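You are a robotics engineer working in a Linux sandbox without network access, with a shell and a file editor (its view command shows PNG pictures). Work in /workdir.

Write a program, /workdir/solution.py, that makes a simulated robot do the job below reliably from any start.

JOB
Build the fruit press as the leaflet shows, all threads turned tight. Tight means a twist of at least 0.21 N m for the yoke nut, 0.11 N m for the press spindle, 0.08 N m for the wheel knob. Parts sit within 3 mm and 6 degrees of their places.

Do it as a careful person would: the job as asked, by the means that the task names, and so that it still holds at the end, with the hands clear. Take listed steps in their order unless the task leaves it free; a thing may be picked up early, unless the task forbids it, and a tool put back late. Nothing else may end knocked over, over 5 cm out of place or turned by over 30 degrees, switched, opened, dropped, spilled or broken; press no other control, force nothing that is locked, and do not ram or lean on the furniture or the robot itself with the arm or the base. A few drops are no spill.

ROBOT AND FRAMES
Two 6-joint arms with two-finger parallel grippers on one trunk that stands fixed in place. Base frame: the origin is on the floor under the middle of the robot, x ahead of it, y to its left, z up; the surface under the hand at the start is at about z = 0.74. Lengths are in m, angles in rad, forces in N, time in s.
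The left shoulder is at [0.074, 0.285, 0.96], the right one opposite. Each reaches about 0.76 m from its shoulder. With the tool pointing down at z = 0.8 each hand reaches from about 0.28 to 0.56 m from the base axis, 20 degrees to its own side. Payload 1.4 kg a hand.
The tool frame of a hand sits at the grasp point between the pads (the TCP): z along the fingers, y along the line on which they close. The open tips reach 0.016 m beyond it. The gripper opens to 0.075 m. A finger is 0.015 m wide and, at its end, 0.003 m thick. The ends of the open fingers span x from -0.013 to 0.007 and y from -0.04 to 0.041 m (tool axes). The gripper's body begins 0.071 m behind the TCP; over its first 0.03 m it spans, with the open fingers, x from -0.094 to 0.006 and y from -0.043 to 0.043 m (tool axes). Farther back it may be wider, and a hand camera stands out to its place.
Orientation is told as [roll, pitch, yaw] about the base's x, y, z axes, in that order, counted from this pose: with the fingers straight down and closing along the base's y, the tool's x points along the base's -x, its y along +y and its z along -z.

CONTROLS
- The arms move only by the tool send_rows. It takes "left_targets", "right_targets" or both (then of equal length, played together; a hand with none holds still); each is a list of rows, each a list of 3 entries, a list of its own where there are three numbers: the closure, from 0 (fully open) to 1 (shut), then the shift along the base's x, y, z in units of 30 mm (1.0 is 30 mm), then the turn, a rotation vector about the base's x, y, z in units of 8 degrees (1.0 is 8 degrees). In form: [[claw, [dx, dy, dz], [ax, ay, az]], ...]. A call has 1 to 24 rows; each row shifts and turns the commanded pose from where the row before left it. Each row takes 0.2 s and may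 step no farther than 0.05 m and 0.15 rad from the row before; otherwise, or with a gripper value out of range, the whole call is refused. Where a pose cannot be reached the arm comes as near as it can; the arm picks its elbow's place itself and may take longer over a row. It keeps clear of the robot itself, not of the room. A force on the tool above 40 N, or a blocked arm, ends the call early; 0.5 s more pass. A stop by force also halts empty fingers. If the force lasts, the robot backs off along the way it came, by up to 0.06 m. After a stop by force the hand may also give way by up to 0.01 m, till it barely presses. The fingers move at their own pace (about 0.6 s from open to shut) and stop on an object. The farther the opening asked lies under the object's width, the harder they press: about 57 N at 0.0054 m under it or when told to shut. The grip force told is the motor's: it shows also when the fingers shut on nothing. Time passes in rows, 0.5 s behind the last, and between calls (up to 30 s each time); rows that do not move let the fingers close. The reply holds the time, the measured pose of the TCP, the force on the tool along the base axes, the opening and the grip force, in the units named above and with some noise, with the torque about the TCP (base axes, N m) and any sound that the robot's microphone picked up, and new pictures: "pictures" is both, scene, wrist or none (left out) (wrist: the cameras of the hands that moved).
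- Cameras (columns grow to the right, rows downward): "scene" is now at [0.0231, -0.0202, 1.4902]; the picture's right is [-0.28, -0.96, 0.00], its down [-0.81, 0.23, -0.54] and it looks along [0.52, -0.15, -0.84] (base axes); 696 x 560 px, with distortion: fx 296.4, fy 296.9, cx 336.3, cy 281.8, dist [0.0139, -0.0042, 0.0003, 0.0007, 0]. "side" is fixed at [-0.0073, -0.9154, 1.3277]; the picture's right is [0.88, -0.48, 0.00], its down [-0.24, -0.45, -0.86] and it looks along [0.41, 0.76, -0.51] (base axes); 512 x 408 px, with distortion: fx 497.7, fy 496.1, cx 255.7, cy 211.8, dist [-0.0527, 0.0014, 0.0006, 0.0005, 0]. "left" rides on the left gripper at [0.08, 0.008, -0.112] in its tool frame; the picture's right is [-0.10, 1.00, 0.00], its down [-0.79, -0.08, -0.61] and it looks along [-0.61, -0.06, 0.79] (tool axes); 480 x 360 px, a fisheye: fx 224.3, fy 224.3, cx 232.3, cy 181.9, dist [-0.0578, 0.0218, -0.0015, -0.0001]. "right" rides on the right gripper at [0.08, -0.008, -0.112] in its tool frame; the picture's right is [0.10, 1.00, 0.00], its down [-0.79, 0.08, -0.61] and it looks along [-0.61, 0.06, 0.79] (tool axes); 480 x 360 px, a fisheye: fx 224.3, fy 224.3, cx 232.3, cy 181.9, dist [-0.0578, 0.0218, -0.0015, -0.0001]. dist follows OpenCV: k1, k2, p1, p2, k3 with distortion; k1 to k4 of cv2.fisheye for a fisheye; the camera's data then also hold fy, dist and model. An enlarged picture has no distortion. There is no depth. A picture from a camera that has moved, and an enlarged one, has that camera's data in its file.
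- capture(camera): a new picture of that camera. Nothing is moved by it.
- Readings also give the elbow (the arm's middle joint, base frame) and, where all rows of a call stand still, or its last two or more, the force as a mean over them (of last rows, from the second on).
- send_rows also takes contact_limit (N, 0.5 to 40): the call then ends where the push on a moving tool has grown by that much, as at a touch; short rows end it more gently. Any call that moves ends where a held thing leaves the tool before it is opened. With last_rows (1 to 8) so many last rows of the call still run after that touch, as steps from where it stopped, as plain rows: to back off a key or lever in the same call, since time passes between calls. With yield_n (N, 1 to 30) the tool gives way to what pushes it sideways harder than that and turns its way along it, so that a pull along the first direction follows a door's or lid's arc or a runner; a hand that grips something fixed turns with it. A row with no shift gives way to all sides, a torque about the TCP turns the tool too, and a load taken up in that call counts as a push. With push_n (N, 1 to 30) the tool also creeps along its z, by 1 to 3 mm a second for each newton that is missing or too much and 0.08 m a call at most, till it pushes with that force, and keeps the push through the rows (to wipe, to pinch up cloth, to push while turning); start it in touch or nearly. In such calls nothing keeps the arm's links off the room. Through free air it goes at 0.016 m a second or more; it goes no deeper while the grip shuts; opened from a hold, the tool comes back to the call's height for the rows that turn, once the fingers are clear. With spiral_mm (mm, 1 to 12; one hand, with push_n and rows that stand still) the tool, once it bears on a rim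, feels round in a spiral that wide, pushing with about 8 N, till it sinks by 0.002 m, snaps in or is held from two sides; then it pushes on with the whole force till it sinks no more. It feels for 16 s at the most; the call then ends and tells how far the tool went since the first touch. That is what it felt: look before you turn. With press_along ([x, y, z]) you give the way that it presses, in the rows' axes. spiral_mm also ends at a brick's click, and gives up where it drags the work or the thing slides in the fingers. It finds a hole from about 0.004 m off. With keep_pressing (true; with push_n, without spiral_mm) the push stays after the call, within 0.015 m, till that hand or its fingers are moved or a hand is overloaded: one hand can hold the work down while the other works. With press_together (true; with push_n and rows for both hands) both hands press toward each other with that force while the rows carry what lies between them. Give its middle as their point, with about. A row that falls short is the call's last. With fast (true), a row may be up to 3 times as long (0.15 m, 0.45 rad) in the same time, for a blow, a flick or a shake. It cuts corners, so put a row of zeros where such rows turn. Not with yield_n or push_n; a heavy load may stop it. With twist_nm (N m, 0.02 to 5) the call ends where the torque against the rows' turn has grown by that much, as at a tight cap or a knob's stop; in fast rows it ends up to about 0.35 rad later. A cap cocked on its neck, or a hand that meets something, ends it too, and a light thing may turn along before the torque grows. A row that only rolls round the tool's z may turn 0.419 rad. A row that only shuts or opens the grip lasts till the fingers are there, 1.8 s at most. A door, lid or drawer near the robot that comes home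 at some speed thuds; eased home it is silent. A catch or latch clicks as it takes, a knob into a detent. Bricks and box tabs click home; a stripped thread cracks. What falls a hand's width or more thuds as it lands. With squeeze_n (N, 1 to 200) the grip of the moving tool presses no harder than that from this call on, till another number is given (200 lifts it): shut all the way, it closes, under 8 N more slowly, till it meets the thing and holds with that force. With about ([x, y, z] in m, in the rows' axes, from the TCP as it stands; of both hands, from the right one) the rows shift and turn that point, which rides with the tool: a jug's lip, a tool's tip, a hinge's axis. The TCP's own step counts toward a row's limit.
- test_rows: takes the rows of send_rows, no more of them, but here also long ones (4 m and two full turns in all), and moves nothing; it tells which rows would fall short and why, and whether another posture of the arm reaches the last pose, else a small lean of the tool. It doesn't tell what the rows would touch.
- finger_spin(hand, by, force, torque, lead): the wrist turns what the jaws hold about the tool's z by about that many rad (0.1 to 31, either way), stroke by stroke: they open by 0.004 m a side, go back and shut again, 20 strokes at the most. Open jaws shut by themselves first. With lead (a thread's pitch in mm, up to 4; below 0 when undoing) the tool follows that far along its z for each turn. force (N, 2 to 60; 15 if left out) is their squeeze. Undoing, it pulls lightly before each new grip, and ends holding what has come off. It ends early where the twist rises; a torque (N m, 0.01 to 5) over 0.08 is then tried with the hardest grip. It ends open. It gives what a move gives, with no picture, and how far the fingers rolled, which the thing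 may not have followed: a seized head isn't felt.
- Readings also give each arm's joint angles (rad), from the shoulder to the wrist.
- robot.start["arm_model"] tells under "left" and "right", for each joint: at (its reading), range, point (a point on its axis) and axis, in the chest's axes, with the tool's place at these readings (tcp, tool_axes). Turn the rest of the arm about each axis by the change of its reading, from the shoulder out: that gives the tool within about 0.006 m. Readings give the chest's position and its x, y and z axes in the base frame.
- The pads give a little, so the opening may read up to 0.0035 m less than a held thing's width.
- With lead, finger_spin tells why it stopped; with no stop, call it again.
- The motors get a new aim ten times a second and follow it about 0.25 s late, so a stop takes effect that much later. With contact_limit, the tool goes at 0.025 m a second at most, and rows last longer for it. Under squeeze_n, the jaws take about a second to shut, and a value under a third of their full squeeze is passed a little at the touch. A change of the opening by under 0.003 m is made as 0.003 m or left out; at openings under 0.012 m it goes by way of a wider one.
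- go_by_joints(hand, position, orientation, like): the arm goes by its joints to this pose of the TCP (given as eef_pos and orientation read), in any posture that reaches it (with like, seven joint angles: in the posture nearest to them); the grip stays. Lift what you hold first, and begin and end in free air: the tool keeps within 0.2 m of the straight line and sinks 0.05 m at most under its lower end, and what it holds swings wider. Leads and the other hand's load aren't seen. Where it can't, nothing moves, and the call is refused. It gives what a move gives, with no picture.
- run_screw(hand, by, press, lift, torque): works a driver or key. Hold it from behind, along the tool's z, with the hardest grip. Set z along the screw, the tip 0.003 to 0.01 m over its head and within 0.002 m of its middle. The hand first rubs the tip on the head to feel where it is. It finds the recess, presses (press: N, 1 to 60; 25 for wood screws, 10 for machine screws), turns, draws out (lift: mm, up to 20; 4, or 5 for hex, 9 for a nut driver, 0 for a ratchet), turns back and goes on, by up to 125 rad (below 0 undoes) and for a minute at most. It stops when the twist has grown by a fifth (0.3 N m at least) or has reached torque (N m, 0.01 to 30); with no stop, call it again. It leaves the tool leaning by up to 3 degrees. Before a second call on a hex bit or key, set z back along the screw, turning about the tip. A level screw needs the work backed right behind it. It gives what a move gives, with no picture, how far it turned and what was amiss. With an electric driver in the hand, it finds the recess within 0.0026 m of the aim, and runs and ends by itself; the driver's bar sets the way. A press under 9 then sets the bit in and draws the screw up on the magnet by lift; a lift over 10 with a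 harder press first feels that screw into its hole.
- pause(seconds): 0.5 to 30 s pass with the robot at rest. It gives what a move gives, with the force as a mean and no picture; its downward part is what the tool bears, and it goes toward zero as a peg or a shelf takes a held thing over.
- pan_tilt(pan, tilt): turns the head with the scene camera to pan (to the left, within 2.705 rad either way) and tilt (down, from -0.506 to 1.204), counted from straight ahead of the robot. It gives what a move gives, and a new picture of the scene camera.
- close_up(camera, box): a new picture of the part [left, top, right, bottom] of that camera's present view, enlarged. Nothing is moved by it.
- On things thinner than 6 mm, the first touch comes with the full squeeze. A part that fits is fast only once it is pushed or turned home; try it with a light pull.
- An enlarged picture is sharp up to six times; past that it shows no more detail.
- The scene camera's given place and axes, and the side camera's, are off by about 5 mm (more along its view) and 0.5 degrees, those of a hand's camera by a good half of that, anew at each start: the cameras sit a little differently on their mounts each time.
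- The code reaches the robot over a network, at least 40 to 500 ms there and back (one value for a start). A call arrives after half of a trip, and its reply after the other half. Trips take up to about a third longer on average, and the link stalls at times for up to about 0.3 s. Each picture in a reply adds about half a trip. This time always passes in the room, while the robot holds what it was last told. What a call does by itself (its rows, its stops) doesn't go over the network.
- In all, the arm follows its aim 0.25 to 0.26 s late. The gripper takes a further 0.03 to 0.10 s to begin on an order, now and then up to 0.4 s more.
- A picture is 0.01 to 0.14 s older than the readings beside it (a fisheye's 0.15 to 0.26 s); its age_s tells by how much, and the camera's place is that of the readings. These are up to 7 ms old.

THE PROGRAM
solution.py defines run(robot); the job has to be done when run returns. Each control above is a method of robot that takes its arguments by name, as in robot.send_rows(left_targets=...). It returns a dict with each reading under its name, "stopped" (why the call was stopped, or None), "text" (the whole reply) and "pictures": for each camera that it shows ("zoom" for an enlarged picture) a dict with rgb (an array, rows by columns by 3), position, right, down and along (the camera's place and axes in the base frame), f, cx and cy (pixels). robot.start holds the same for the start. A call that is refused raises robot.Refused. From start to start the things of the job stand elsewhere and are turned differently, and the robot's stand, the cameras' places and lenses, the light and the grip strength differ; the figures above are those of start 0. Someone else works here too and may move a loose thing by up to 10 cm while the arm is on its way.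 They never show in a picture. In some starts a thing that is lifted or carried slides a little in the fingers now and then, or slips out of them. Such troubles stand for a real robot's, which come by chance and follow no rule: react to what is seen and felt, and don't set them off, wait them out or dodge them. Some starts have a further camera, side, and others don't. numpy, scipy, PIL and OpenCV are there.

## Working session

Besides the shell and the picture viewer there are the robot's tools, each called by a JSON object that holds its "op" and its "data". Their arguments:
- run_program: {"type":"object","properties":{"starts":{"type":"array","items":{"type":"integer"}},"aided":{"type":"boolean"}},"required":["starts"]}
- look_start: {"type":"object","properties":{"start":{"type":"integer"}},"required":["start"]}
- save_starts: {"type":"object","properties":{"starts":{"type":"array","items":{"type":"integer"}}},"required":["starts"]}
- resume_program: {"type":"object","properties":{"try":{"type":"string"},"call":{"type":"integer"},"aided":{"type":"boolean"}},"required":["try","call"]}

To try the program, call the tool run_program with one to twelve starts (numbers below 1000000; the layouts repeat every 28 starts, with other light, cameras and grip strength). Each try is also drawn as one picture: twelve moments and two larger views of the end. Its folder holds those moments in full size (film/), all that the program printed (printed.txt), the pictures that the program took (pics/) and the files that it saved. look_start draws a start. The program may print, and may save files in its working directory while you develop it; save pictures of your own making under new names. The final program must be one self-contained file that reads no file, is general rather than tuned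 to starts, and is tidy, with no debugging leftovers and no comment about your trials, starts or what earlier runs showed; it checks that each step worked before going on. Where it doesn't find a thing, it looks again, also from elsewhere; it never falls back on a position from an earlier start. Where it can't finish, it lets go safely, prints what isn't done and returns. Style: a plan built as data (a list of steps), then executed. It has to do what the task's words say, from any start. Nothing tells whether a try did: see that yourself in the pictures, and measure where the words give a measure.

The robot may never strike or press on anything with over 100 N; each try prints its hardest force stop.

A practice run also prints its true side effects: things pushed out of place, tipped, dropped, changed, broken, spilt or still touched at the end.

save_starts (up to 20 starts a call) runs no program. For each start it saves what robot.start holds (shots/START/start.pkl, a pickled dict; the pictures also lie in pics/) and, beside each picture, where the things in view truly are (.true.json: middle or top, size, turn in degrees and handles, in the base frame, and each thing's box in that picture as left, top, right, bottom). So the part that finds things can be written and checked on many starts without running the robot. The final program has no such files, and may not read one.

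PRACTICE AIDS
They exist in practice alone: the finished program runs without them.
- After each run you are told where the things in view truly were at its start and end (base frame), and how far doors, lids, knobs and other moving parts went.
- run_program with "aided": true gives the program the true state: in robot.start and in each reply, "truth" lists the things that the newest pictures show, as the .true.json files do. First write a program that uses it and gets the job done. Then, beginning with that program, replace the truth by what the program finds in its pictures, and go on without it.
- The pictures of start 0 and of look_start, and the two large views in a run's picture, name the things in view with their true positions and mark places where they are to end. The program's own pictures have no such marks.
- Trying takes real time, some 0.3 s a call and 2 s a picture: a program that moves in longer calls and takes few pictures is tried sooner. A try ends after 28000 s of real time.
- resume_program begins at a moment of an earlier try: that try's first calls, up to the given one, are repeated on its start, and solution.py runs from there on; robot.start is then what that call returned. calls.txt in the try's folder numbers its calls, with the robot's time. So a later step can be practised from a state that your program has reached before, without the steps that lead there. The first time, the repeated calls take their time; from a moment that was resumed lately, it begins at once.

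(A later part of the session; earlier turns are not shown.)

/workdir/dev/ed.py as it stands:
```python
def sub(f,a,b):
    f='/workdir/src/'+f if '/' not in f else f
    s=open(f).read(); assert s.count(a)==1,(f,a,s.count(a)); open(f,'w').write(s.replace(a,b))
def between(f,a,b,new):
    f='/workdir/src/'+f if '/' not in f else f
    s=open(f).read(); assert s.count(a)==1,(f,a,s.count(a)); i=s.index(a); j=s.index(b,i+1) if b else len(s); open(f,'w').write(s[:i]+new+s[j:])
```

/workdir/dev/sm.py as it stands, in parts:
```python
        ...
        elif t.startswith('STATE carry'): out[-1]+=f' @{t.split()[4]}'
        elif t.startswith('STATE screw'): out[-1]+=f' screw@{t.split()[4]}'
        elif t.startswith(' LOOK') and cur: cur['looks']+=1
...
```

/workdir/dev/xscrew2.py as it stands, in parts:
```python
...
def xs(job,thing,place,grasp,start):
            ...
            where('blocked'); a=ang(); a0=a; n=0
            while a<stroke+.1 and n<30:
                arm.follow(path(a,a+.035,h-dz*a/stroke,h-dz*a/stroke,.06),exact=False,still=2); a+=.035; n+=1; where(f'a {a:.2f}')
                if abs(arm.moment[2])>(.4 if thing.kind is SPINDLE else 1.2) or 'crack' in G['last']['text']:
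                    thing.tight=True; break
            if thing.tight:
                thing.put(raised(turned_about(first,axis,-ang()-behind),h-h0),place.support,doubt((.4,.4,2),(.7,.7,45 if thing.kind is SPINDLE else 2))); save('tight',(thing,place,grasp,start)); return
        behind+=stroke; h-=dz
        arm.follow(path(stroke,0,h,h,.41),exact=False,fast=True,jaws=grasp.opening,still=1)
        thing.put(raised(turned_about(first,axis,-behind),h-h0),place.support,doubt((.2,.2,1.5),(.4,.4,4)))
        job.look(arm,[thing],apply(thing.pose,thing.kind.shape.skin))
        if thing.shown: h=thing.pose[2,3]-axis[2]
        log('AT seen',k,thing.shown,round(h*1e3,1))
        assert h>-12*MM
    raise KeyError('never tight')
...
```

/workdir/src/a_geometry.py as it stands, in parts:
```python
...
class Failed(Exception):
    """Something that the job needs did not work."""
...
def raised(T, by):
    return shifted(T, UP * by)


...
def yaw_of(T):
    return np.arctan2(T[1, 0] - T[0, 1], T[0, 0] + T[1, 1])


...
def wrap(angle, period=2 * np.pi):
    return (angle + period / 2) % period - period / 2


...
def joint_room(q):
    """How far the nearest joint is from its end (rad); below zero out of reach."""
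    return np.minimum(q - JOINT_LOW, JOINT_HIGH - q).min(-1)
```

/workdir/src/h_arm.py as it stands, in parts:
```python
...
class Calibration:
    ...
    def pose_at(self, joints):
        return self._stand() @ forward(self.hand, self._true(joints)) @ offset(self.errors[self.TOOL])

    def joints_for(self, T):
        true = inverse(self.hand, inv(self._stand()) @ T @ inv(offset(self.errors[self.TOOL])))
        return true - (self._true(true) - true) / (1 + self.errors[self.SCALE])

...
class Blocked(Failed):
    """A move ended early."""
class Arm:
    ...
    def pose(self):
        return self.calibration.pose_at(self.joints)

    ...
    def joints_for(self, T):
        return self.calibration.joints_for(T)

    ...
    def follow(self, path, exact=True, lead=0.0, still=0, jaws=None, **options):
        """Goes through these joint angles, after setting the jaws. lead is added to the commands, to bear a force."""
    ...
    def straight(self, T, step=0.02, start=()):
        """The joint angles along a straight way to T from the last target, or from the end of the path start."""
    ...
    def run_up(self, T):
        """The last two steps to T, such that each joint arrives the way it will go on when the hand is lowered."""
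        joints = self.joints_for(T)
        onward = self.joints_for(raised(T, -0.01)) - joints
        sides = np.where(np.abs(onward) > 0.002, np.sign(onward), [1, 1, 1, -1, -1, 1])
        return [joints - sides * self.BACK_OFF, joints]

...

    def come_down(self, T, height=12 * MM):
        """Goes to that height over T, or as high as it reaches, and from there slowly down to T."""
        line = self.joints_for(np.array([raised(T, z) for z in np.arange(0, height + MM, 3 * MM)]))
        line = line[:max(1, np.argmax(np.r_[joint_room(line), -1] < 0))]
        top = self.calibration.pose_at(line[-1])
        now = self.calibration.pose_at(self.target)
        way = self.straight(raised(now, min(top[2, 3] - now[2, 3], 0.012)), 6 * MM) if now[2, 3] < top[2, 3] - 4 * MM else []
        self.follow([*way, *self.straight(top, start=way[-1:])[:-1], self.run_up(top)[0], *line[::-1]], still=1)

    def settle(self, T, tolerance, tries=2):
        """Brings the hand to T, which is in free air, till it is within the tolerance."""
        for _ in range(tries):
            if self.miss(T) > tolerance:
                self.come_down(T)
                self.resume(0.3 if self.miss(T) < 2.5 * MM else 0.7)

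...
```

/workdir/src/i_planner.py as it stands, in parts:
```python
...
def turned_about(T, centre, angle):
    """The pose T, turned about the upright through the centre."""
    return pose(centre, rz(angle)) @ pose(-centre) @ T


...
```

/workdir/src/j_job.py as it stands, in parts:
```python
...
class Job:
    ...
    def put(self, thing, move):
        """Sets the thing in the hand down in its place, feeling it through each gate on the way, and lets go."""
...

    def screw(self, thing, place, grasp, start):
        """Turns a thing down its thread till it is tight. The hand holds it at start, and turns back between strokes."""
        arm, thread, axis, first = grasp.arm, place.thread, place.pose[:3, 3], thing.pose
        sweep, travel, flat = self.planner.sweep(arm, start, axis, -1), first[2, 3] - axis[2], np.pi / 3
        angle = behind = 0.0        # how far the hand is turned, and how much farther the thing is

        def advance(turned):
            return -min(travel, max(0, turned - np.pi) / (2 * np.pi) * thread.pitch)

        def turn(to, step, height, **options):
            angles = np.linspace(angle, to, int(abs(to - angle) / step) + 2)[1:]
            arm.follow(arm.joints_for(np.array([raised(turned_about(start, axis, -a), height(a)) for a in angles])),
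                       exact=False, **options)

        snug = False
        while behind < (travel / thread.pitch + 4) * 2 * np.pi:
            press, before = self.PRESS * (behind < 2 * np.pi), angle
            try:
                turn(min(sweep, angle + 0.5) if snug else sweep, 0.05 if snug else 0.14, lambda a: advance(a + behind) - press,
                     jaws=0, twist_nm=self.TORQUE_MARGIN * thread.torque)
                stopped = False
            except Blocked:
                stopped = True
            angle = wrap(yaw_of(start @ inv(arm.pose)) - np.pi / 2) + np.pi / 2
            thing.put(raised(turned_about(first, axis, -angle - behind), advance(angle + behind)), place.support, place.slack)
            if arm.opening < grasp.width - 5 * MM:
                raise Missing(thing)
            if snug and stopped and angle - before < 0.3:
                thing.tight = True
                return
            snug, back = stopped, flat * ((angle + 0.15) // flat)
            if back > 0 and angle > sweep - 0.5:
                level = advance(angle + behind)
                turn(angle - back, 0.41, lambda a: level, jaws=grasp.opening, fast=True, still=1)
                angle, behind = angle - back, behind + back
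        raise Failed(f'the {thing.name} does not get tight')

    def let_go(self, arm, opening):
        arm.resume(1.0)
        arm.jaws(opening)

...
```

```bash
cd /workdir; grep " r rows\|AT seen" runs/024_start3/log.txt | sed -n 5,48p | cut -c1-130; python3 - <<'EOF'
import re
for l in open('/workdir/runs/026_start3/calls.txt').readlines()[255:285]: print(l.strip(),end='; ')
EOF
```

```text
[257]  r rows2 z189 lag (0.0 0.8 1.8) (-0.0 -0.1 -0.0) F (0 -0 3) M (-0.01 0.06 -0.04) w28.4
[259]  r rows25 z187 lag (-1.0 1.8 1.2) (-0.1 1.0 0.5) F (2 2 -0) M (0.05 0.03 0.10) w27.9
[260]  r rows10 z191 lag (2.3 0.5 4.5) (0.1 -0.7 -0.1) F (2 1 0) M (0.01 -0.02 -0.05) w49.9
[261] AT seen 6.4
[262]  r rows9 z190 lag (-1.2 2.6 5.6) (0.1 0.5 0.6) F (1 2 4) M (-0.22 0.02 0.06) w26.6
[263]  r rows10 z188 lag (2.0 0.7 3.2) (-0.1 -0.4 -0.2) F (2 1 1) M (0.00 0.07 -0.03) w49.7
[264] AT seen 5.3
[265]  r rows9 z187 lag (-1.1 2.6 3.6) (0.0 0.9 0.5) F (-1 -0 2) M (0.25 -0.30 0.07) w26.8
[266]  r rows10 z188 lag (1.8 0.8 4.3) (0.2 -0.8 0.2) F (2 1 1) M (0.01 0.01 -0.05) w49.9
[267] AT seen 4.3
[268]  r rows9 z187 lag (-1.3 2.2 4.0) (-0.0 0.6 0.4) F (3 2 2) M (-0.15 0.36 0.07) w27.1
[269]  r rows10 z186 lag (2.1 1.2 3.7) (0.1 -0.5 -0.2) F (1 1 0) M (0.01 0.03 0.01) w49.9
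[270] AT seen 3.4
[271]  r rows9 z186 lag (-1.1 1.7 4.0) (-0.1 0.7 0.6) F (2 2 0) M (0.06 -0.02 0.08) w27.1
[272]  r rows10 z185 lag (1.0 1.2 3.4) (-0.1 -0.4 -0.2) F (2 0 0) M (0.04 0.02 -0.04) w49.9
[273] AT seen 3.0
[274]  r rows9 z184 lag (-0.8 1.5 3.0) (-0.1 0.8 0.5) F (2 -0 1) M (0.23 -0.28 0.07) w27.1
[275]  r rows10 z184 lag (1.1 0.8 2.9) (0.1 -0.7 -0.1) F (3 1 0) M (0.00 0.02 -0.03) w49.9
[276] AT seen 2.0
[277]  r rows10 z184 lag (0.5 0.1 2.9) (-0.3 -0.0 0.2) F (-2 -0 2) M (-0.05 0.10 0.04) w27.1
[278]  r rows9 z184 lag (-0.4 1.2 3.2) (-0.4 0.1 0.3) F (1 -0 -0) M (0.19 0.31 0.03) w27.1
[279]  r rows9 z184 lag (-0.6 0.9 3.0) (-0.5 0.5 -0.1) F (-4 -1 0) M (0.04 0.04 0.07) w27.1
[280]  r rows9 z183 lag (-0.9 1.1 2.9) (-0.3 0.5 0.2) F (2 1 1) M (0.02 0.10 0.06) w27.1
[281]  r rows9 z183 lag (-1.2 1.3 2.9) (-0.2 0.7 -0.1) F (2 1 2) M (-0.09 0.08 0.08) w27.1
[282]  r rows9 z183 lag (-1.0 2.0 3.0) (0.2 0.8 0.2) F (3 3 2) M (-0.15 0.28 0.05) w27.1
[283]  r rows10 z184 lag (1.6 1.2 3.8) (-0.1 -0.5 -0.2) F (2 2 0) M (-0.01 0.02 -0.05) w49.9
[284] AT seen 1.5
[285]  r rows10 z185 lag (-0.1 -0.1 4.2) (-0.6 -0.1 0.1) F (-2 -1 -1) M (0.01 -0.06 0.08) w27.1
[286]  r rows9 z185 lag (-0.5 0.6 4.3) (-0.6 0.3 0.2) F (-1 -0 1) M (-0.07 0.18 0.03) w27.1
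[287]  r rows9 z184 lag (-0.7 0.7 4.3) (-0.4 0.5 -0.0) F (-2 -1 1) M (-0.01 0.06 0.06) w27.1
[288]  r rows9 z184 lag (-1.2 0.8 4.1) (-0.4 1.0 0.2) F (1 0 1) M (0.18 -0.09 0.09) w27.1
[289]  r rows9 z184 lag (-1.0 1.0 4.3) (-0.1 1.0 -0.1) F (2 1 2) M (0.02 0.07 0.07) w27.1
[290]  r rows9 z184 lag (-1.1 1.1 4.2) (0.0 1.0 0.3) F (0 1 -0) M (0.23 -0.27 0.04) w27.1
[291]  r rows10 z184 lag (3.2 1.2 4.1) (0.1 -0.7 -0.2) F (2 1 0) M (0.01 0.00 -0.01) w49.9
[292] AT seen 0.9
[293]  r rows10 z184 lag (0.2 -0.7 4.3) (-0.7 0.2 0.2) F (-2 -1 0) M (0.03 -0.05 0.08) w26.8
[294]  r rows9 z183 lag (-0.7 0.0 3.8) (-0.5 0.7 -0.0) F (-4 -1 -0) M (0.07 -0.07 0.06) w26.8
[295]  r rows9 z184 lag (-1.1 0.3 4.1) (-0.5 1.0 -0.1) F (-3 -1 0) M (0.17 -0.01 0.02) w26.8
[296]  r rows9 z183 lag (-1.6 0.7 3.8) (-0.3 1.0 0.2) F (1 -0 -2) M (0.14 -0.09 0.05) w26.8
[297]  r rows9 z183 lag (-1.6 1.3 3.7) (-0.0 1.2 0.3) F (1 0 -1) M (0.15 -0.20 0.04) w26.8
[298]  r rows9 z183 lag (-1.4 1.8 4.2) (0.1 1.2 0.5) F (1 2 1) M (0.11 -0.28 0.06) w26.8
[299]  r rows10 z185 lag (3.6 1.0 5.9) (-0.1 -0.7 -0.2) F (2 2 -0) M (0.00 0.01 -0.01) w49.9
[300] AT seen 0.1
[301]  r rows10 z185 lag (0.6 -0.5 5.9) (-0.5 0.2 -0.2) F (-1 1 1) M (-0.12 -0.06 0.01) w26.8
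256 522.5 s send_rows; 257 523.7 s send_rows; 258 529.4 s send_rows; 259 530.7 s send_rows; 260 533.8 s send_rows; 261 539.7 s send_rows; 262 540.8 s send_rows; 263 543.8 s send_rows; 264 549.9 s send_rows; 265 550.9 s send_rows; 266 554.0 s send_rows; 267 559.9 s send_rows; 268 561.0 s send_rows; 269 564.0 s send_rows; 270 569.8 s send_rows; 271 570.9 s send_rows; 272 574.0 s send_rows; 273 579.9 s send_rows; 274 581.0 s send_rows; 275 584.1 s send_rows; 276 590.0 s send_rows; 277 591.2 s send_rows; 278 594.3 s send_rows; 279 600.2 s send_rows; 280 601.3 s send_rows; 281 604.4 s send_rows; 282 606.1 s send_rows; 283 608.0 s pause; 284 609.4 s send_rows; 
```

```bash
cd /workdir/dev; cat > /tmp/e.py <<'EOF'
from ed import *
between('h_arm.py','    def come_down(self','    def settle(','''    def descent(self, T, height):
        """The joint angles from that height over T, or from as high as the arm reaches, slowly down to T."""
        line = self.joints_for(np.array([raised(T, z) for z in np.arange(0, height + MM, 3 * MM)]))
        line = line[:max(1, np.argmax(np.r_[joint_room(line), -1] < 0))]
        return [self.run_up(self.calibration.pose_at(line[-1]))[0], *line[::-1]]

    def come_down(self, T, height=12 * MM):
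        """Goes to that height over T, and from there down to T."""
        descent = self.descent(T, height)
        top, now = self.calibration.pose_at(descent[1]), self.calibration.pose_at(self.target)
        way = self.straight(raised(now, min(top[2, 3] - now[2, 3], 0.012)), 6 * MM) if now[2, 3] < top[2, 3] - 4 * MM else []
        self.follow([*way, *self.straight(top, start=way[-1:])[:-1], *descent], still=1)

''')
between('j_job.py','    def screw(self','    def let_go(','''    def screw(self, thing, place, grasp, start):
        """Turns a thing down its thread till it is tight. The hand holds it at start, and turns back between strokes."""
        arm, thread, axis, first = grasp.arm, place.thread, place.pose[:3, 3], thing.pose
        sweep, travel, flat = self.planner.sweep(arm, start, axis, -1), first[2, 3] - axis[2], np.pi / 3
        angle = behind = 0.0        # how far the hand is turned, and how much farther the thing is

        def sunk(angle):
            return np.clip((angle + behind - np.pi) / (2 * np.pi) * thread.pitch, 0, max(travel, 0))

        def hand_at(angle, lift=0.0):
            return raised(turned_about(start, axis, -angle), lift - sunk(angle))

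        def arc(to, step, lift):
            angles = np.linspace(angle, to, int(abs(to - angle) / step) + 2)[1:]
            return list(arm.joints_for(np.array([hand_at(between, lift) for between in angles])))

        snug = False
        while behind < (travel / thread.pitch + 4) * 2 * np.pi:
            before, free = angle, behind > 0 and travel - sunk(sweep) > thread.pitch + MM
            path = arc(min(sweep, angle + 0.5), 0.05, 0) if snug else arc(
                sweep, 0.41 if free else 0.145, -self.PRESS * (behind < 2 * np.pi))
            try:
                arm.follow(path, exact=False, jaws=0, fast=bool(free), twist_nm=self.TORQUE_MARGIN * thread.torque)
                stopped = False
            except Blocked:
                stopped = True
            angle = wrap(yaw_of(start @ inv(arm.pose)) - np.pi / 2) + np.pi / 2
            thing.put(raised(turned_about(first, axis, -angle - behind), -sunk(angle)), place.support, place.slack)
            if arm.opening < grasp.width - 5 * MM:
                raise Blocked(f'the fingers have lost the {thing.name}')
            if snug and stopped and angle - before < 0.3:
                thing.tight = True
                return
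            snug, back = stopped, flat * ((angle + 0.15) // flat)
            if back > 0 and angle > sweep - 0.5:
                start = raised(start, grasp.pose[2, 3] - start[2, 3])
                path = arc(angle - back, 0.41, 6 * MM)
                angle, behind = angle - back, behind + back
                arm.follow([*path[:-1], *arm.descent(hand_at(angle), 6 * MM)], exact=False, jaws=grasp.opening, fast=True, still=1)
                arm.settle(hand_at(angle), 3 * MM)
        raise Failed(f'the {thing.name} does not get tight')

''')
sub('/workdir/dev/sm.py',"elif t.startswith('STATE screw'):","elif t.startswith('STATE screw') and out:")
sub('/workdir/dev/xscrew2.py',"arm.follow(path(stroke,0,h,h,.41),exact=False,fast=True,jaws=grasp.opening,still=1)","start=raised(start,grasp.pose[2,3]-start[2,3]); T=raised(start,h-h0); arm.follow([*path(stroke,0,h+6*MM,h+6*MM,.41)[:-1],*arm.descent(T,6*MM)],exact=False,fast=True,jaws=grasp.opening,still=1); arm.settle(T,3*MM)")
EOF
PYTHONPATH=. python3 /tmp/e.py; cd /tmp; python3 -c "
import sys; sys.path.insert(0,'/workdir/dev')
from xscrew2 import *"
```

```text
(no output)
```

{"op": "resume_program", "data": {"try": "018_start3", "call": 250}}

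```text
start 3: the program ran to its end; ended at 575 s after 23 calls; force stops 0; side effects: none; picture: runs/027_start3/film.png
truly, at the start (base frame, m): press base middle [0.52, -0.077, 0.826], turned -108.0 degrees; sieve base middle [0.502, 0.156, 0.749], turned -109.0 degrees; beech stave middle [0.323, -0.235, 0.786], turned -17.0 degrees; beech stave middle [0.307, -0.288, 0.786], turned -17.0 degrees; beech stave middle [0.291, -0.341, 0.786], turned -17.0 degrees; beech stave middle [0.275, -0.393, 0.786], turned -17.0 degrees; beech stave middle [0.259, -0.446, 0.786], turned -17.0 degrees; beech stave middle [0.376, -0.252, 0.786], turned -17.0 degrees; beech stave middle [0.36, -0.304, 0.786], turned -17.0 degrees; beech stave middle [0.344, -0.357, 0.786], turned -17.0 degrees; beech stave middle [0.328, -0.41, 0.786], turned -17.0 degrees; beech stave middle [0.313, -0.462, 0.786], turned -17.0 degrees; top hoop middle [0.753, 0.199, 0.747], turned -138.0 degrees; press block middle [0.579, -0.389, 0.782], turned 125.0 degrees; thrust cap middle [0.341, -0.133, 0.748], turned -67.0 degrees; press yoke middle [0.425, -0.323, 0.752], turned -106.0 degrees
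truly, at the end (base frame, m): press base middle [0.366, -0.075, 0.826], turned -106.0 degrees; sieve base middle [0.378, -0.078, 0.771], turned -142.0 degrees; beech stave middle [0.323, -0.235, 0.786], turned -17.0 degrees; beech stave middle [0.307, -0.288, 0.786], turned -17.0 degrees; beech stave middle [0.291, -0.341, 0.786], turned -17.0 degrees; beech stave middle [0.275, -0.393, 0.786], turned -17.0 degrees; beech stave middle [0.259, -0.446, 0.786], turned -17.0 degrees; beech stave middle [0.376, -0.252, 0.786], turned -17.0 degrees; beech stave middle [0.36, -0.304, 0.786], turned -17.0 degrees; beech stave middle [0.344, -0.357, 0.786], turned -17.0 degrees; beech stave middle [0.328, -0.41, 0.786], turned -17.0 degrees; beech stave middle [0.313, -0.462, 0.786], turned -17.0 degrees; top hoop middle [0.753, 0.199, 0.747], turned -138.0 degrees; press block middle [0.379, -0.077, 0.807], turned 172.0 degrees; thrust cap middle [0.379, -0.077, 0.844], turned -111.0 degrees; press yoke middle [0.377, -0.078, 0.894], turned 74.0 degrees
[273] lib.Blocked: the fingers have lost the first nut
```

```bash
cd /workdir; python3 dev/sm.py runs/027_* | cut -c1-150; cut -c1-130 runs/027_start3/log.txt | sed -n 8,48p
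```

```text
== runs/027_start3
  271 TEXT stopped in row 8 (right hand): the held thing left the tool; the commanded pose is now the measured one stopped in row 8 (rig
  !lib.Blocked: the fingers have lost the first nut
[256]  r rows12 z189 lag (0.3 0.5 0.5) (-0.1 0.1 0.1) F (-0 0 0) M (0.00 0.02 0.02) w28.4
[257]  r rows2 z189 lag (0.1 0.9 2.0) (-0.0 0.3 0.1) F (0 -0 4) M (0.00 0.05 -0.05) w28.2
[257] STATE screw a610cc55b665 call 257 t 524.1
[259]  r rows25 z188 lag (-0.2 0.3 0.9) (-0.2 0.7 0.2) F (-1 1 -2) M (0.20 -0.18 0.05) w26.6
[260]  r rows13 z195 lag (0.1 -0.5 2.2) (-0.2 -0.4 -0.2) F (0 0 1) M (-0.03 0.05 -0.01) w49.7
[261]  r rows9 z193 lag (-1.2 2.8 3.3) (0.2 0.9 0.4) F (1 1 2) M (0.03 -0.06 0.05) w26.6
[262]  r rows13 z194 lag (-0.4 -0.6 1.8) (-0.2 -0.2 -0.0) F (1 -0 1) M (-0.01 0.04 -0.04) w49.7
[263]  r rows9 z191 lag (-1.4 2.7 -0.8) (0.3 1.1 0.7) F (0 1 -0) M (0.14 -0.30 0.05) w26.6
[264]  r rows14 z194 lag (1.2 0.6 2.1) (0.0 -0.3 0.0) F (0 -0 0) M (-0.01 0.01 -0.03) w49.7
[265]  r rows9 z191 lag (-1.4 2.9 0.6) (0.4 0.8 0.4) F (3 2 -2) M (0.14 0.09 0.03) w26.6
[266]  r rows13 z193 lag (-0.0 0.2 2.6) (-0.2 -0.1 -0.2) F (0 -1 2) M (-0.02 0.04 -0.03) w49.7
[267]  r rows9 z191 lag (-0.8 2.1 0.7) (-0.0 1.1 0.5) F (-2 1 -3) M (0.04 -0.10 0.04) w26.6
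[268]  r rows13 z192 lag (0.5 0.2 1.8) (-0.1 -0.2 0.1) F (1 -1 1) M (-0.01 0.03 0.00) w49.7
[269]  r rows9 z189 lag (-1.3 2.4 -0.2) (0.2 1.0 0.2) F (-0 0 -4) M (0.19 -0.29 0.05) w26.6
[270]  r rows13 z192 lag (-0.2 0.2 2.4) (-0.1 -0.3 -0.2) F (0 1 0) M (0.03 0.06 0.01) w49.7
[271] TEXT stopped in row 8 (right hand): the held thing left the tool; the commanded pose is now the measured one stopped in row 
[273]  r rows1 z193 lag (0.1 -0.2 0.0) (-0.0 -0.0 0.0) F (-0 -1 0) M (-0.01 -0.01 -0.01) w50.2
[273] Traceback (most recent call last):
  File "solution.py", line 8, in run
    job.put(nut,Move(grasp,grasp,place,0))
    ~~~~~~~^^^^^^^^^^^^^^^^^^^^^^^^^^^^^^^
  File "/workdir/dev/wrap.py", line 41, in g
    r=f(s,*a,**k)
  File "/workdir/src/j_job.py", line 191, in put
    self.screw(thing, place, grasp, T @ inv(hold))
    ~~~~~~~~~~^^^^^^^^^^^^^^^^^^^^^^^^^^^^^^^^^^^^
  File "/workdir/dev/xscrew2.py", line 4, in xs
    if thing.kind is NUT: return prod(job,thing,place,grasp,start)
                                 ~~~~^^^^^^^^^^^^^^^^^^^^^^^^^^^^^
  File "/workdir/dev/wrap.py", line 41, in g
    r=f(s,*a,**k)
  File "/workdir/src/j_job.py", line 225, in screw
    raise Blocked(f'the fingers have lost the {thing.name}')
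lib.Blocked: the fingers have lost the first nut
```

```bash
cd /workdir; sed -i 's/        job.put(nut,Move/        grasp.pose[2,3]=place.entry[2,3]+20.5*MM\n        job.put(nut,Move/' solution.py; cat solution.py
```

```text
import sys
sys.path.insert(0,'/workdir/dev')
from xscrew2 import *
def run(robot):
    try:
        job,(nut,move)=begin(robot); w=job.world; grasp=move.give
        place=min(make_plan(w)[15].places,key=lambda p:norm(p.pose-move.place.pose))
        grasp.pose[2,3]=place.entry[2,3]+20.5*MM
        job.put(nut,Move(grasp,grasp,place,0))
        log('NOTE done',job.done(make_plan(w)[15]))
        for step in make_plan(w)[16:]: log('STEP',step.text); job.do(step)
    except Exception: crash()
```

{"op": "resume_program", "data": {"try": "018_start3", "call": 250}}

```text
start 3: the program ran to its end; ended at 1237 s after 298 calls; force stops 0; side effects: none; picture: runs/028_start3/film.png
truly, at the start (base frame, m): press base middle [0.52, -0.077, 0.826], turned -108.0 degrees; sieve base middle [0.502, 0.156, 0.749], turned -109.0 degrees; beech stave middle [0.323, -0.235, 0.786], turned -17.0 degrees; beech stave middle [0.307, -0.288, 0.786], turned -17.0 degrees; beech stave middle [0.291, -0.341, 0.786], turned -17.0 degrees; beech stave middle [0.275, -0.393, 0.786], turned -17.0 degrees; beech stave middle [0.259, -0.446, 0.786], turned -17.0 degrees; beech stave middle [0.376, -0.252, 0.786], turned -17.0 degrees; beech stave middle [0.36, -0.304, 0.786], turned -17.0 degrees; beech stave middle [0.344, -0.357, 0.786], turned -17.0 degrees; beech stave middle [0.328, -0.41, 0.786], turned -17.0 degrees; beech stave middle [0.313, -0.462, 0.786], turned -17.0 degrees; top hoop middle [0.753, 0.199, 0.747], turned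 -138.0 degrees; press block middle [0.579, -0.389, 0.782], turned 125.0 degrees; thrust cap middle [0.341, -0.133, 0.748], turned -67.0 degrees; press yoke middle [0.425, -0.323, 0.752], turned -106.0 degrees
truly, at the end (base frame, m): press base middle [0.366, -0.074, 0.826], turned -106.0 degrees; sieve base middle [0.378, -0.078, 0.771], turned -142.0 degrees; beech stave middle [0.323, -0.235, 0.786], turned -17.0 degrees; beech stave middle [0.307, -0.288, 0.786], turned -17.0 degrees; beech stave middle [0.291, -0.341, 0.786], turned -17.0 degrees; beech stave middle [0.275, -0.393, 0.786], turned -17.0 degrees; beech stave middle [0.259, -0.446, 0.786], turned -17.0 degrees; beech stave middle [0.376, -0.252, 0.786], turned -17.0 degrees; beech stave middle [0.36, -0.304, 0.786], turned -17.0 degrees; beech stave middle [0.344, -0.357, 0.786], turned -17.0 degrees; beech stave middle [0.328, -0.41, 0.786], turned -17.0 degrees; beech stave middle [0.313, -0.462, 0.786], turned -17.0 degrees; top hoop middle [0.753, 0.199, 0.747], turned -138.0 degrees; press block middle [0.379, -0.077, 0.807], turned 172.0 degrees; thrust cap middle [0.379, -0.077, 0.844], turned -111.0 degrees; press yoke middle [0.377, -0.078, 0.894], turned 74.0 degrees
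[548] lib.Failed: the left arm does not reach that far
```

```bash
cd /workdir; python3 dev/sm.py runs/028_* | cut -c1-150; cut -c1-130 runs/028_start3/log.txt | sed -n 10,48p
```

```text
== runs/028_start3
  283 TEXT stopped in row 6 (right hand): the torque grew by the amount asked; the commanded pose is now the measured one stopped in row
  285 TEXT stopped in row 5 (right hand): the torque grew by the amount asked; the commanded pose is now the measured one stopped in row
  286 SCREWED first nut True
  289 NOTE done True
289 second nut right 20/20 10/10 3.6 @288 put@297 screw@317
  354 TEXT stopped in row 5 (right hand): the torque grew by the amount asked; the commanded pose is now the measured one stopped in row
  356 TEXT stopped in row 4 (right hand): the torque grew by the amount asked; the commanded pose is now the measured one stopped in row
  357 SCREWED second nut True calls 8+63 looks 7 (0.4 0.7 1.1 -1.2 1.1 -12.2)
360 spindle right 10/10 10/10 3.4 @359 calls 5+0 looks 3 (-18.8 304.0 -105.0 0.3 0.3 -15.3)
365 spindle right 10/10 10/10 3.5 @362 put@372
  435 TEXT stopped in row 16 (right hand): the torque grew by the amount asked; the commanded pose is now the measured one stopped in ro calls 7+72 lo
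444 hand wheel left 20/20 10/10 3.5 @443 put@452 put@454
  462 NOTE mishap the left arm does not reach that far
462 hand wheel left 20/20 10/10 3.5 @461 put@468 put@470
  478 NOTE mishap the left arm does not reach that far
478 hand wheel left 20/20 10/10 3.6 @477 put@485 put@487
  495 NOTE mishap the left arm does not reach that far
495 hand wheel left 20/20 10/10 3.7 @494 put@502 put@504
  512 NOTE mishap the left arm does not reach that far
512 hand wheel left 20/20 10/10 3.5 @511 put@518 put@520
  529 NOTE mishap the left arm does not reach that far
529 hand wheel left 20/20 10/10 3.5 @528 put@537 put@539
  548 NOTE mishap the left arm does not reach that far
  !lib.Failed: the left arm does not reach that far
[257] STATE screw eb913cd0f445 call 257 t 523.7
[259]  r rows26 z188 lag (-0.3 0.7 0.6) (-0.3 0.8 0.5) F (-0 1 -1) M (0.18 -0.32 0.06) w26.6
[260]  r rows13 z188 lag (0.4 -0.6 1.3) (-0.2 -0.2 -0.1) F (-1 0 1) M (0.04 0.04 0.02) w49.7
[261]  r rows9 z186 lag (-2.0 3.8 3.1) (0.3 0.9 0.5) F (2 3 2) M (0.04 -0.04 0.07) w27.1
[262]  r rows13 z186 lag (0.0 0.2 0.1) (-0.0 -0.3 -0.0) F (0 -0 -0) M (0.01 0.01 -0.03) w49.9
[263]  r rows9 z184 lag (-1.6 3.1 -1.3) (0.3 1.1 0.7) F (-2 -0 -2) M (0.28 -0.37 0.03) w27.1
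[264]  r rows14 z186 lag (1.2 -0.2 0.7) (-0.1 -0.4 -0.4) F (1 0 1) M (0.03 0.02 -0.01) w49.9
[265]  r rows9 z184 lag (-1.7 3.3 -0.1) (0.6 0.8 0.5) F (2 1 -1) M (0.15 0.11 0.01) w27.1
[266]  r rows13 z185 lag (0.6 0.3 0.9) (0.1 -0.3 -0.0) F (1 -1 1) M (0.00 0.01 -0.01) w49.9
[267]  r rows9 z183 lag (-1.6 3.5 -0.5) (0.5 1.2 0.7) F (-2 -0 -1) M (0.21 -0.39 0.06) w27.1
[268]  r rows14 z185 lag (0.6 0.4 1.0) (-0.1 -0.3 -0.1) F (0 -1 1) M (0.00 -0.01 -0.02) w49.9
[269]  r rows9 z183 lag (-1.7 3.0 0.3) (0.4 1.2 0.5) F (1 2 -1) M (0.08 -0.10 0.10) w27.1
[270]  r rows13 z184 lag (1.4 0.5 0.9) (0.0 -0.1 0.2) F (-0 -0 -0) M (-0.03 -0.01 0.00) w49.9
[271]  r rows9 z182 lag (-1.4 3.0 0.3) (0.4 1.2 0.7) F (-0 1 -1) M (0.30 -0.35 0.05) w27.1
[272]  r rows14 z182 lag (0.7 -0.0 -0.3) (-0.0 -0.1 -0.1) F (0 1 1) M (-0.03 0.02 -0.01) w49.9
[273]  r rows9 z179 lag (-1.7 3.3 -2.7) (0.5 1.8 0.8) F (1 1 -1) M (0.32 -0.52 0.05) w27.1
[274]  r rows14 z181 lag (1.0 1.2 0.3) (-0.1 -0.2 0.3) F (0 -1 1) M (0.01 0.04 -0.05) w49.9
[275]  r rows9 z180 lag (-1.1 2.2 -0.2) (0.5 1.1 0.6) F (1 1 -1) M (0.32 -0.15 -0.01) w27.1
[276]  r rows13 z181 lag (1.5 1.2 0.8) (0.1 -0.2 -0.3) F (-0 0 1) M (0.00 0.02 0.00) w49.9
[277]  r rows9 z180 lag (-1.3 2.8 -0.1) (0.5 1.1 0.6) F (-1 0 -2) M (0.30 -0.35 0.06) w27.1
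[278]  r rows13 z179 lag (1.2 1.2 -0.9) (-0.3 -0.1 -0.0) F (-1 -0 1) M (0.03 0.03 0.01) w49.9
[279]  r rows24 z177 lag (-1.6 3.0 -2.3) (0.6 1.5 0.6) F (-1 -1 -2) M (0.35 -0.28 0.06) w27.1
[280]  r rows13 z179 lag (1.3 0.5 0.3) (-0.0 -0.3 -0.1) F (0 0 1) M (-0.02 0.01 -0.02) w49.9
[281]  r rows24 z178 lag (-1.8 3.6 -0.1) (0.5 1.1 0.8) F (1 1 1) M (0.28 -0.34 0.00) w27.1
[282]  r rows14 z178 lag (1.3 1.1 0.1) (-0.1 -0.2 0.0) F (0 1 2) M (-0.02 0.09 -0.04) w49.9
[283] TEXT stopped in row 6 (right hand): the torque grew by the amount asked; the commanded pose is now the measured one stopped 
[285] TEXT stopped in row 5 (right hand): the torque grew by the amount asked; the commanded pose is now the measured one stopped 
[286] SCREWED first nut True
[287]  r rows1 z178 lag (0.2 -0.2 -0.1) (0.1 -0.0 0.2) F (2 1 0) M (-0.03 -0.01 -0.04) w49.9
[288]  r rows7 z208 lag (-0.4 -0.3 3.7) (0.4 -0.9 1.2) F (0 0 -0) M (-0.04 -0.02 0.00) w49.9
[289]  LOOK r corr (1.2 -1.6 -0.0) (0.1 0.0 -0.2) base:543/80/76(0.1 -0.2 0.0) nut:154/66/57(0.2 0.4 0.2) sieve:548/66/61 yoke:421
[289] NOTE done True
[289] STEP screw the second nut tight
[289] CARRY second nut right tilt 20/20 gaps 10/10 cost 3.6 to press base (94 0 156)
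[289] STATE carry e032047f269c call 288 t 626.2
[290]  r rows1 z209 lag (-0.1 -0.7 3.5) (0.4 -0.9 1.1) F (-0 0 -0) M (0.01 -0.01 0.00) w49.9
[292]  r rows28 z47 lag (-2.4 2.5 -0.7) (-1.1 -0.0 1.3) F (2 -0 0) M (0.05 0.04 -0.02) w49.9
[293]  LOOK r corr (-0.3 0.5 2.1) (0.4 -0.1 -0.2) holder:214/88/84 spindle:136/45/40 nut:79/73/67 rack:67/92/88 0.1s
[294]  LOOK r corr (-0.5 0.0 0.2) (-0.2 0.0 0.1) nut:156/62/54(0.5 -0.0 0.0) holder:247/66/60 spindle:14/57/57 0.1s
```

```bash
cd /workdir; L=runs/028_start3/log.txt; awk -F'[][]' '$2>=297 && $2<=317' $L | grep -v STATE| cut -c1-60,100-200 | sed 's/ F (.*//' ; awk -F'[][]' '$2>=360 && $2<=444' $L | grep "AT\|LOOK" | grep -v "grip\|STATE" | cut -c1-150
```

```text
[297]  r rows1 z19 lag (0.0 0.1 -0.1) (0.2 -0.1 0.0)
[298]  r rows7 z130 lag (1.6 -0.3 1.1) (0.1 -0.3 -0.1)
[299]  r rows22 z208 lag (0.7 -2.3 1.5) (0.1 0.0 -0.1)
[300]  LOOK r corr (1.2 0.3 -2.0) (-0.2 -0.2 0.2) base:258/7e:250/95/90 held 109/70/67 d(0.3 0.3 -0.3 -0.3 0.4 0.2) 0.2s
[301]  r rows9 z195 lag (0.8 0.2 -1.5) (0.1 0.3 0.0)
[302]  LOOK r corr (-0.3 -0.1 -0.3) (-0.1 0.0 0.1) base:192/ke:239/95/89 held 109/71/69 d(0.0 0.0 -0.0 -0.0 0.0 0.0) 0.1s
[303]  r rows12 z189 lag (1.2 0.7 4.8) (0.3 -0.1 -0.2)
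[304]  r rows15 z189 lag (0.8 -0.3 4.8) (0.2 0.1 0.0)
[305]  r rows15 z189 lag (1.2 0.4 4.8) (0.4 -0.1 -0.1)
[306]  r rows14 z195 lag (1.1 -0.4 -1.1) (-0.0 0.2 -0.1)
[307]  LOOK r corr (0.2 0.3 0.4) (0.1 -0.0 -0.0) base:192/7541/94/89 held 109/71/69 d(0.0 -0.0 0.0 0.0 -0.1 -0.0) 0.2s
[308]  r rows10 z190 lag (1.6 -0.7 5.4) (0.2 -0.2 -0.1)
[309]  r rows14 z190 lag (1.1 -0.6 5.3) (0.4 -0.2 0.1)
[310]  r rows15 z190 lag (0.8 -1.0 5.3) (0.2 -0.3 -0.2)
[311]  r rows13 z195 lag (1.3 -1.3 -1.9) (-0.2 0.3 -0.0)
[312]  r rows12 z195 lag (0.4 -0.1 -1.5) (0.2 0.0 0.1)
[313]  LOOK r corr (-0.2 -0.2 -0.3) (-0.1 0.0 0.0) base:188/ke:239/94/89 held 109/72/70 d(0.0 0.0 -0.0 0.1 0.0 -0.0) 0.1s
[314]  r rows12 z189 lag (0.8 0.3 4.9) (0.2 -0.4 0.0)
[315]  r rows14 z189 lag (0.5 0.3 4.9) (0.2 -0.2 -0.1)
[316]  r rows15 z186 lag (0.4 -0.2 1.2) (0.1 0.0 -0.2)
[317]  r rows2 z183 lag (0.2 0.7 0.8) (0.2 -0.0 -0.1)
[360]  LOOK r corr (-0.3 -0.6 0.0) (-0.1 0.1 0.0) base:284/73/69(-0.1 -0.1 0.0) nut:156/63/59(0.6 0.5 -0.1) yoke:233/83/81 wheel:118/77/72 0.1s
[363]  LOOK r corr (2.1 1.4 0.7) (0.6 -0.5 -0.2) sieve:270/54/50 base:191/60/55 rack:157/77/52 holder:145/76/70 0.2s
[364]  LOOK r corr (-0.3 -0.4 0.5) (-0.1 -0.0 -0.1) holder:433/77/70(0.4 0.3 0.0) spindle:287/35/32(0.4 0.3 0.0) knob:87/68/59 rack:85/98/98 0.1s
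[365]  LOOK r corr (-0.0 0.0 0.0) (0.0 -0.0 0.0) holder:434/79/74(0.0 0.0 0.0) spindle:292/67/64(0.0 -0.0 -0.0) rack:89/98/98 knob:87/68/58 0.1s
[368]  LOOK r corr (0.3 -0.4 0.5) (-0.2 -0.1 0.0) rack:166/61/61 spindle:144/63/58 holder:134/77/69 7:82/72/65 0.1s
[369]  LOOK r corr (0.2 0.2 -0.8) (0.1 -0.0 -0.0) holder:397/79/74(0.7 0.7 0.0) spindle:288/64/62(0.5 0.7 -0.1) knob:15/64/55 0.1s
[375]  LOOK r corr (0.4 -1.0 -1.3) (-0.4 0.0 0.2) base:518/75/72(-0.4 0.2 0.0) sieve:744/73/70 yoke:546/78/70 block:101/80/71 held 275/64/62 d(-0.1 0.
[377]  LOOK r corr (0.3 0.1 0.0) (-0.1 -0.2 0.0) base:519/77/73(0.6 -0.1 0.0) sieve:731/75/72 yoke:528/80/67 block:102/78/68 held 275/67/62 d(-0.0 0.0
[380] AT probe 3 -3.5
[381] AT probe 6 -3.5
[382] AT probe 9 -3.6
[383] AT probe 12 -3.7
[383] AT stroke 2.0943951023931953 h 0.016277860032628655
[385] AT turned 0 h 15.2 yaw 119.8 M 0.06 F (3 2 1) w 20.9
[387]  LOOK r corr (0.2 -0.4 -0.3) (0.0 0.0 -0.0) spindle:286/69/65(-0.7 0.2 -0.0) base:763/77/69 sieve:470/77/76 yoke:399/80/67 0.4s
[387] AT seen 0 True 15.2
[389] AT turned 1 h 13.7 yaw 119.6 M 0.03 F (-2 0 -4) w 20.9
[393]  LOOK r corr (0.0 0.2 0.2) (0.1 -0.0 0.0) spindle:280/68/64(-0.6 0.1 -0.3) base:768/78/70 sieve:485/77/76 yoke:408/82/67 0.3s
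[393] AT seen 1 True 14.0
[395] AT turned 2 h 14.9 yaw 119.8 M 0.07 F (3 2 2) w 20.9
[397]  LOOK r corr (0.1 -0.3 -0.4) (-0.0 0.0 -0.0) spindle:281/70/65(-0.6 0.0 -0.2) base:763/78/69 sieve:480/78/77 yoke:398/82/72 0.4s
[397] AT seen 2 True 12.8
[399] AT turned 3 h 10.6 yaw 120.1 M 0.10 F (-1 -1 -3) w 20.9
[401]  LOOK r corr (-0.1 0.1 -0.2) (0.1 0.1 0.0) spindle:285/69/63(-0.6 0.2 -0.5) base:763/78/71 sieve:489/78/77 yoke:400/81/68 0.3s
[401] AT seen 3 True 11.3
[403] AT turned 4 h 10.5 yaw 119.9 M 0.05 F (4 2 0) w 20.9
[405]  LOOK r corr (-0.1 -0.2 0.3) (0.0 0.0 -0.1) spindle:279/66/60(-0.6 -0.0 -0.3) base:749/78/71 sieve:462/78/77 yoke:397/82/68 0.3s
[405] AT seen 4 True 10.0
[407] AT turned 5 h 8.1 yaw 119.7 M 0.06 F (-1 -0 -6) w 20.9
[409]  LOOK r corr (0.2 -0.0 -0.0) (0.0 -0.0 -0.0) spindle:277/68/62(-0.5 0.1 -0.3) base:755/77/68 sieve:477/77/76 yoke:395/84/68 0.3s
[409] AT seen 5 True 8.7
[411] AT turned 6 h 7.6 yaw 120.0 M 0.10 F (-1 -0 -2) w 20.9
[413]  LOOK r corr (0.1 -0.1 -0.1) (-0.0 0.0 0.0) spindle:280/68/61(-0.6 -0.0 -0.5) base:739/77/69 sieve:462/78/76 yoke:392/84/72 0.3s
[413] AT seen 6 True 7.2
[415] AT turned 7 h 6.3 yaw 119.9 M 0.02 F (1 0 -3) w 20.9
[418]  LOOK r corr (-0.3 0.0 -0.1) (0.0 0.1 0.0) spindle:273/65/59(-0.5 -0.1 -0.2) base:728/78/70 sieve:445/79/77 yoke:392/83/67 0.3s
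[418] AT seen 7 True 6.0
[420] AT turned 8 h 3.0 yaw 120.3 M 0.03 F (1 -0 -4) w 20.9
[423]  LOOK r corr (0.2 0.0 -0.0) (0.0 -0.0 0.1) spindle:271/68/62(-0.5 0.0 -0.4) base:738/77/68 sieve:473/80/79 yoke:394/85/72 0.4s
[423] AT seen 8 True 4.6
[425] AT turned 9 h 4.4 yaw 119.8 M 0.07 F (-1 -0 -4) w 20.9
[427]  LOOK r corr (-0.0 -0.1 -0.0) (0.0 0.0 -0.1) spindle:274/66/62(-0.5 0.1 -0.5) base:754/77/71 sieve:495/78/77 yoke:389/84/71 0.3s
[427] AT seen 9 True 3.1
[429] AT turned 10 h 3.8 yaw 120.2 M 0.06 F (1 0 -4) w 20.9
[433]  LOOK r corr (-0.2 0.1 0.1) (-0.0 0.0 0.0) spindle:267/66/62(-0.5 -0.0 -0.1) base:717/77/68 sieve:437/79/77 yoke:388/83/69 0.4s
[433] AT seen 10 True 1.9
[436] AT blocked h -1.0 yaw 113.5 M -0.15 F (0 0 1) w 20.9
[437] AT a 2.02 h -1.1 yaw 113.7 M 0.16 F (1 -0 -0) w 20.9
[438] AT a 2.05 h -1.2 yaw 115.1 M 0.22 F (1 1 1) w 20.9
[439] AT a 2.09 h -1.2 yaw 117.1 M 0.22 F (2 2 2) w 20.9
[440] AT a 2.12 h -1.2 yaw 118.8 M 0.26 F (2 1 0) w 20.9
[441] AT a 2.16 h -1.2 yaw 119.7 M 0.43 F (1 -0 1) w 20.9
[444]  LOOK r corr (0.3 -0.6 0.3) (-0.6 -0.3 -0.4) base:535/74/68(0.3 -0.1 0.0) spindle:255/71/67(-0.4 -0.4 -2.2) sieve:710/71/65 yoke:526/78/69 0.5s
```

```bash
cd /workdir; L=runs/028_start3/log.txt; awk -F'[][]' '$2>=444 && $2<=456' $L | cut -c1-200; tail -32 $L | grep -v "\^\^\|~~" | head -40 | cut -c1-150
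```

```text
[444]  LOOK r corr (0.3 -0.6 0.3) (-0.6 -0.3 -0.4) base:535/74/68(0.3 -0.1 0.0) spindle:255/71/67(-0.4 -0.4 -2.2) sieve:710/71/65 yoke:526/78/69 0.5s
[444] PLACED spindle (0.6 -0.2 -0.4 -0.5 -0.1 -179.8)
[444] STEP set the wheel on the spindle
[444] CARRY hand wheel left tilt 20/20 gaps 10/10 cost 3.5 to spindle (0 0 82)
[444] STATE carry 98ece164e415 call 443 t 1018.3
[445]  r rows14 z567 lag (2.2 0.1 2.0) (2.6 -1.3 -0.9) F (-0 2 0) M (0.01 0.07 -0.05) w41.8
[446]  l rows22 z51 lag (-0.4 -6.7 6.1) (0.1 -1.0 -0.3) F (-2 -0 0) M (-0.02 0.01 -0.04) w29.5
[447]  LOOK l corr (-0.0 -1.4 2.8) (-0.8 -0.2 -0.0) wheel:503/64/60 hoop:134/65/60 0.1s
[448]  LOOK l corr (-0.4 -0.1 -1.0) (-0.1 0.2 -0.0) wheel:1012/64/61(-1.1 -0.1 0.0) 0.1s
[449]  l rows9 z42 lag (-0.2 -2.6 2.0) (-0.3 -0.6 0.0) F (1 -0 0) M (0.00 0.04 0.00) w29.5
[450]  l rows12 z41 lag (-0.0 -0.8 0.7) (-0.3 -0.1 0.1) F (0 -0 0) M (0.02 0.03 0.01) w29.5
[451]  l rows5 z20 lag (0.0 0.1 -0.2) (0.1 0.0 -0.1) F (3 0 0) M (0.00 0.04 -0.03) w29.5
[452]  l rows1 z19 lag (-0.2 -0.2 -0.8) (0.1 0.1 -0.0) F (-1 0 2) M (-0.07 0.05 -0.02) w7.9
[452] STATE put 3e70ee936b8c call 452 t 1039.7
[453]  l rows7 z119 lag (-5.2 0.5 -11.5) (0.0 2.1 -0.0) F (-3 -0 -4) M (-0.10 -0.02 0.05) w7.9
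[454]  l rows21 z251 lag (-2.3 2.0 -4.3) (0.6 1.4 -0.2) F (3 -3 -1) M (-0.01 0.11 -0.04) w7.9
[455]  LOOK l corr (0.0 -0.7 -3.6) (0.8 -0.5 -0.1) base:531/69/63(0.8 0.4 0.0) sieve:899/69/62 yoke:263/72/66 block:158/67/56 held 895/55/50 d(0.1 -0.5 0.1 -0.3 -0.2 0.5) 0.4s
[455] STATE put 24f7d97b0f25 call 454 t 1047.3
[456]  l rows24 z29 lag (-6.0 -4.8 -6.1) (0.1 1.1 -0.0) F (1 -1 -1) M (-0.07 0.05 0.01) w7.9
  File "/workdir/src/j_job.py", line 334, in persist
    raise trouble
  File "/workdir/src/j_job.py", line 329, in persist
    if action():
  File "/workdir/src/j_job.py", line 353, in attempt
    self.carry(thing, self.planner.move(thing, free))
  File "/workdir/dev/wrap.py", line 41, in g
    r=f(s,*a,**k)
  File "/workdir/src/j_job.py", line 258, in carry
    self.put(thing, move)
  File "/workdir/dev/wrap.py", line 41, in g
    r=f(s,*a,**k)
  File "/workdir/src/j_job.py", line 176, in put
    aside = [enter(gate, play) for gate, play in gates][-1]
  File "/workdir/src/j_job.py", line 164, in enter
    arm.settle(over(gate + self.HOVER), 2 * MM)
  File "/workdir/src/h_arm.py", line 219, in settle
    self.come_down(T)
  File "/workdir/src/h_arm.py", line 212, in come_down
    way = self.straight(raised(now, min(top[2, 3] - now[2, 3], 0.012)), 6 * MM) if now[2, 3] < top[2, 3] - 4 * MM else []
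  File "/workdir/src/h_arm.py", line 182, in straight
    raise Failed(f'the {self.hand} arm does not reach that far')
lib.Failed: the left arm does not reach that far
```

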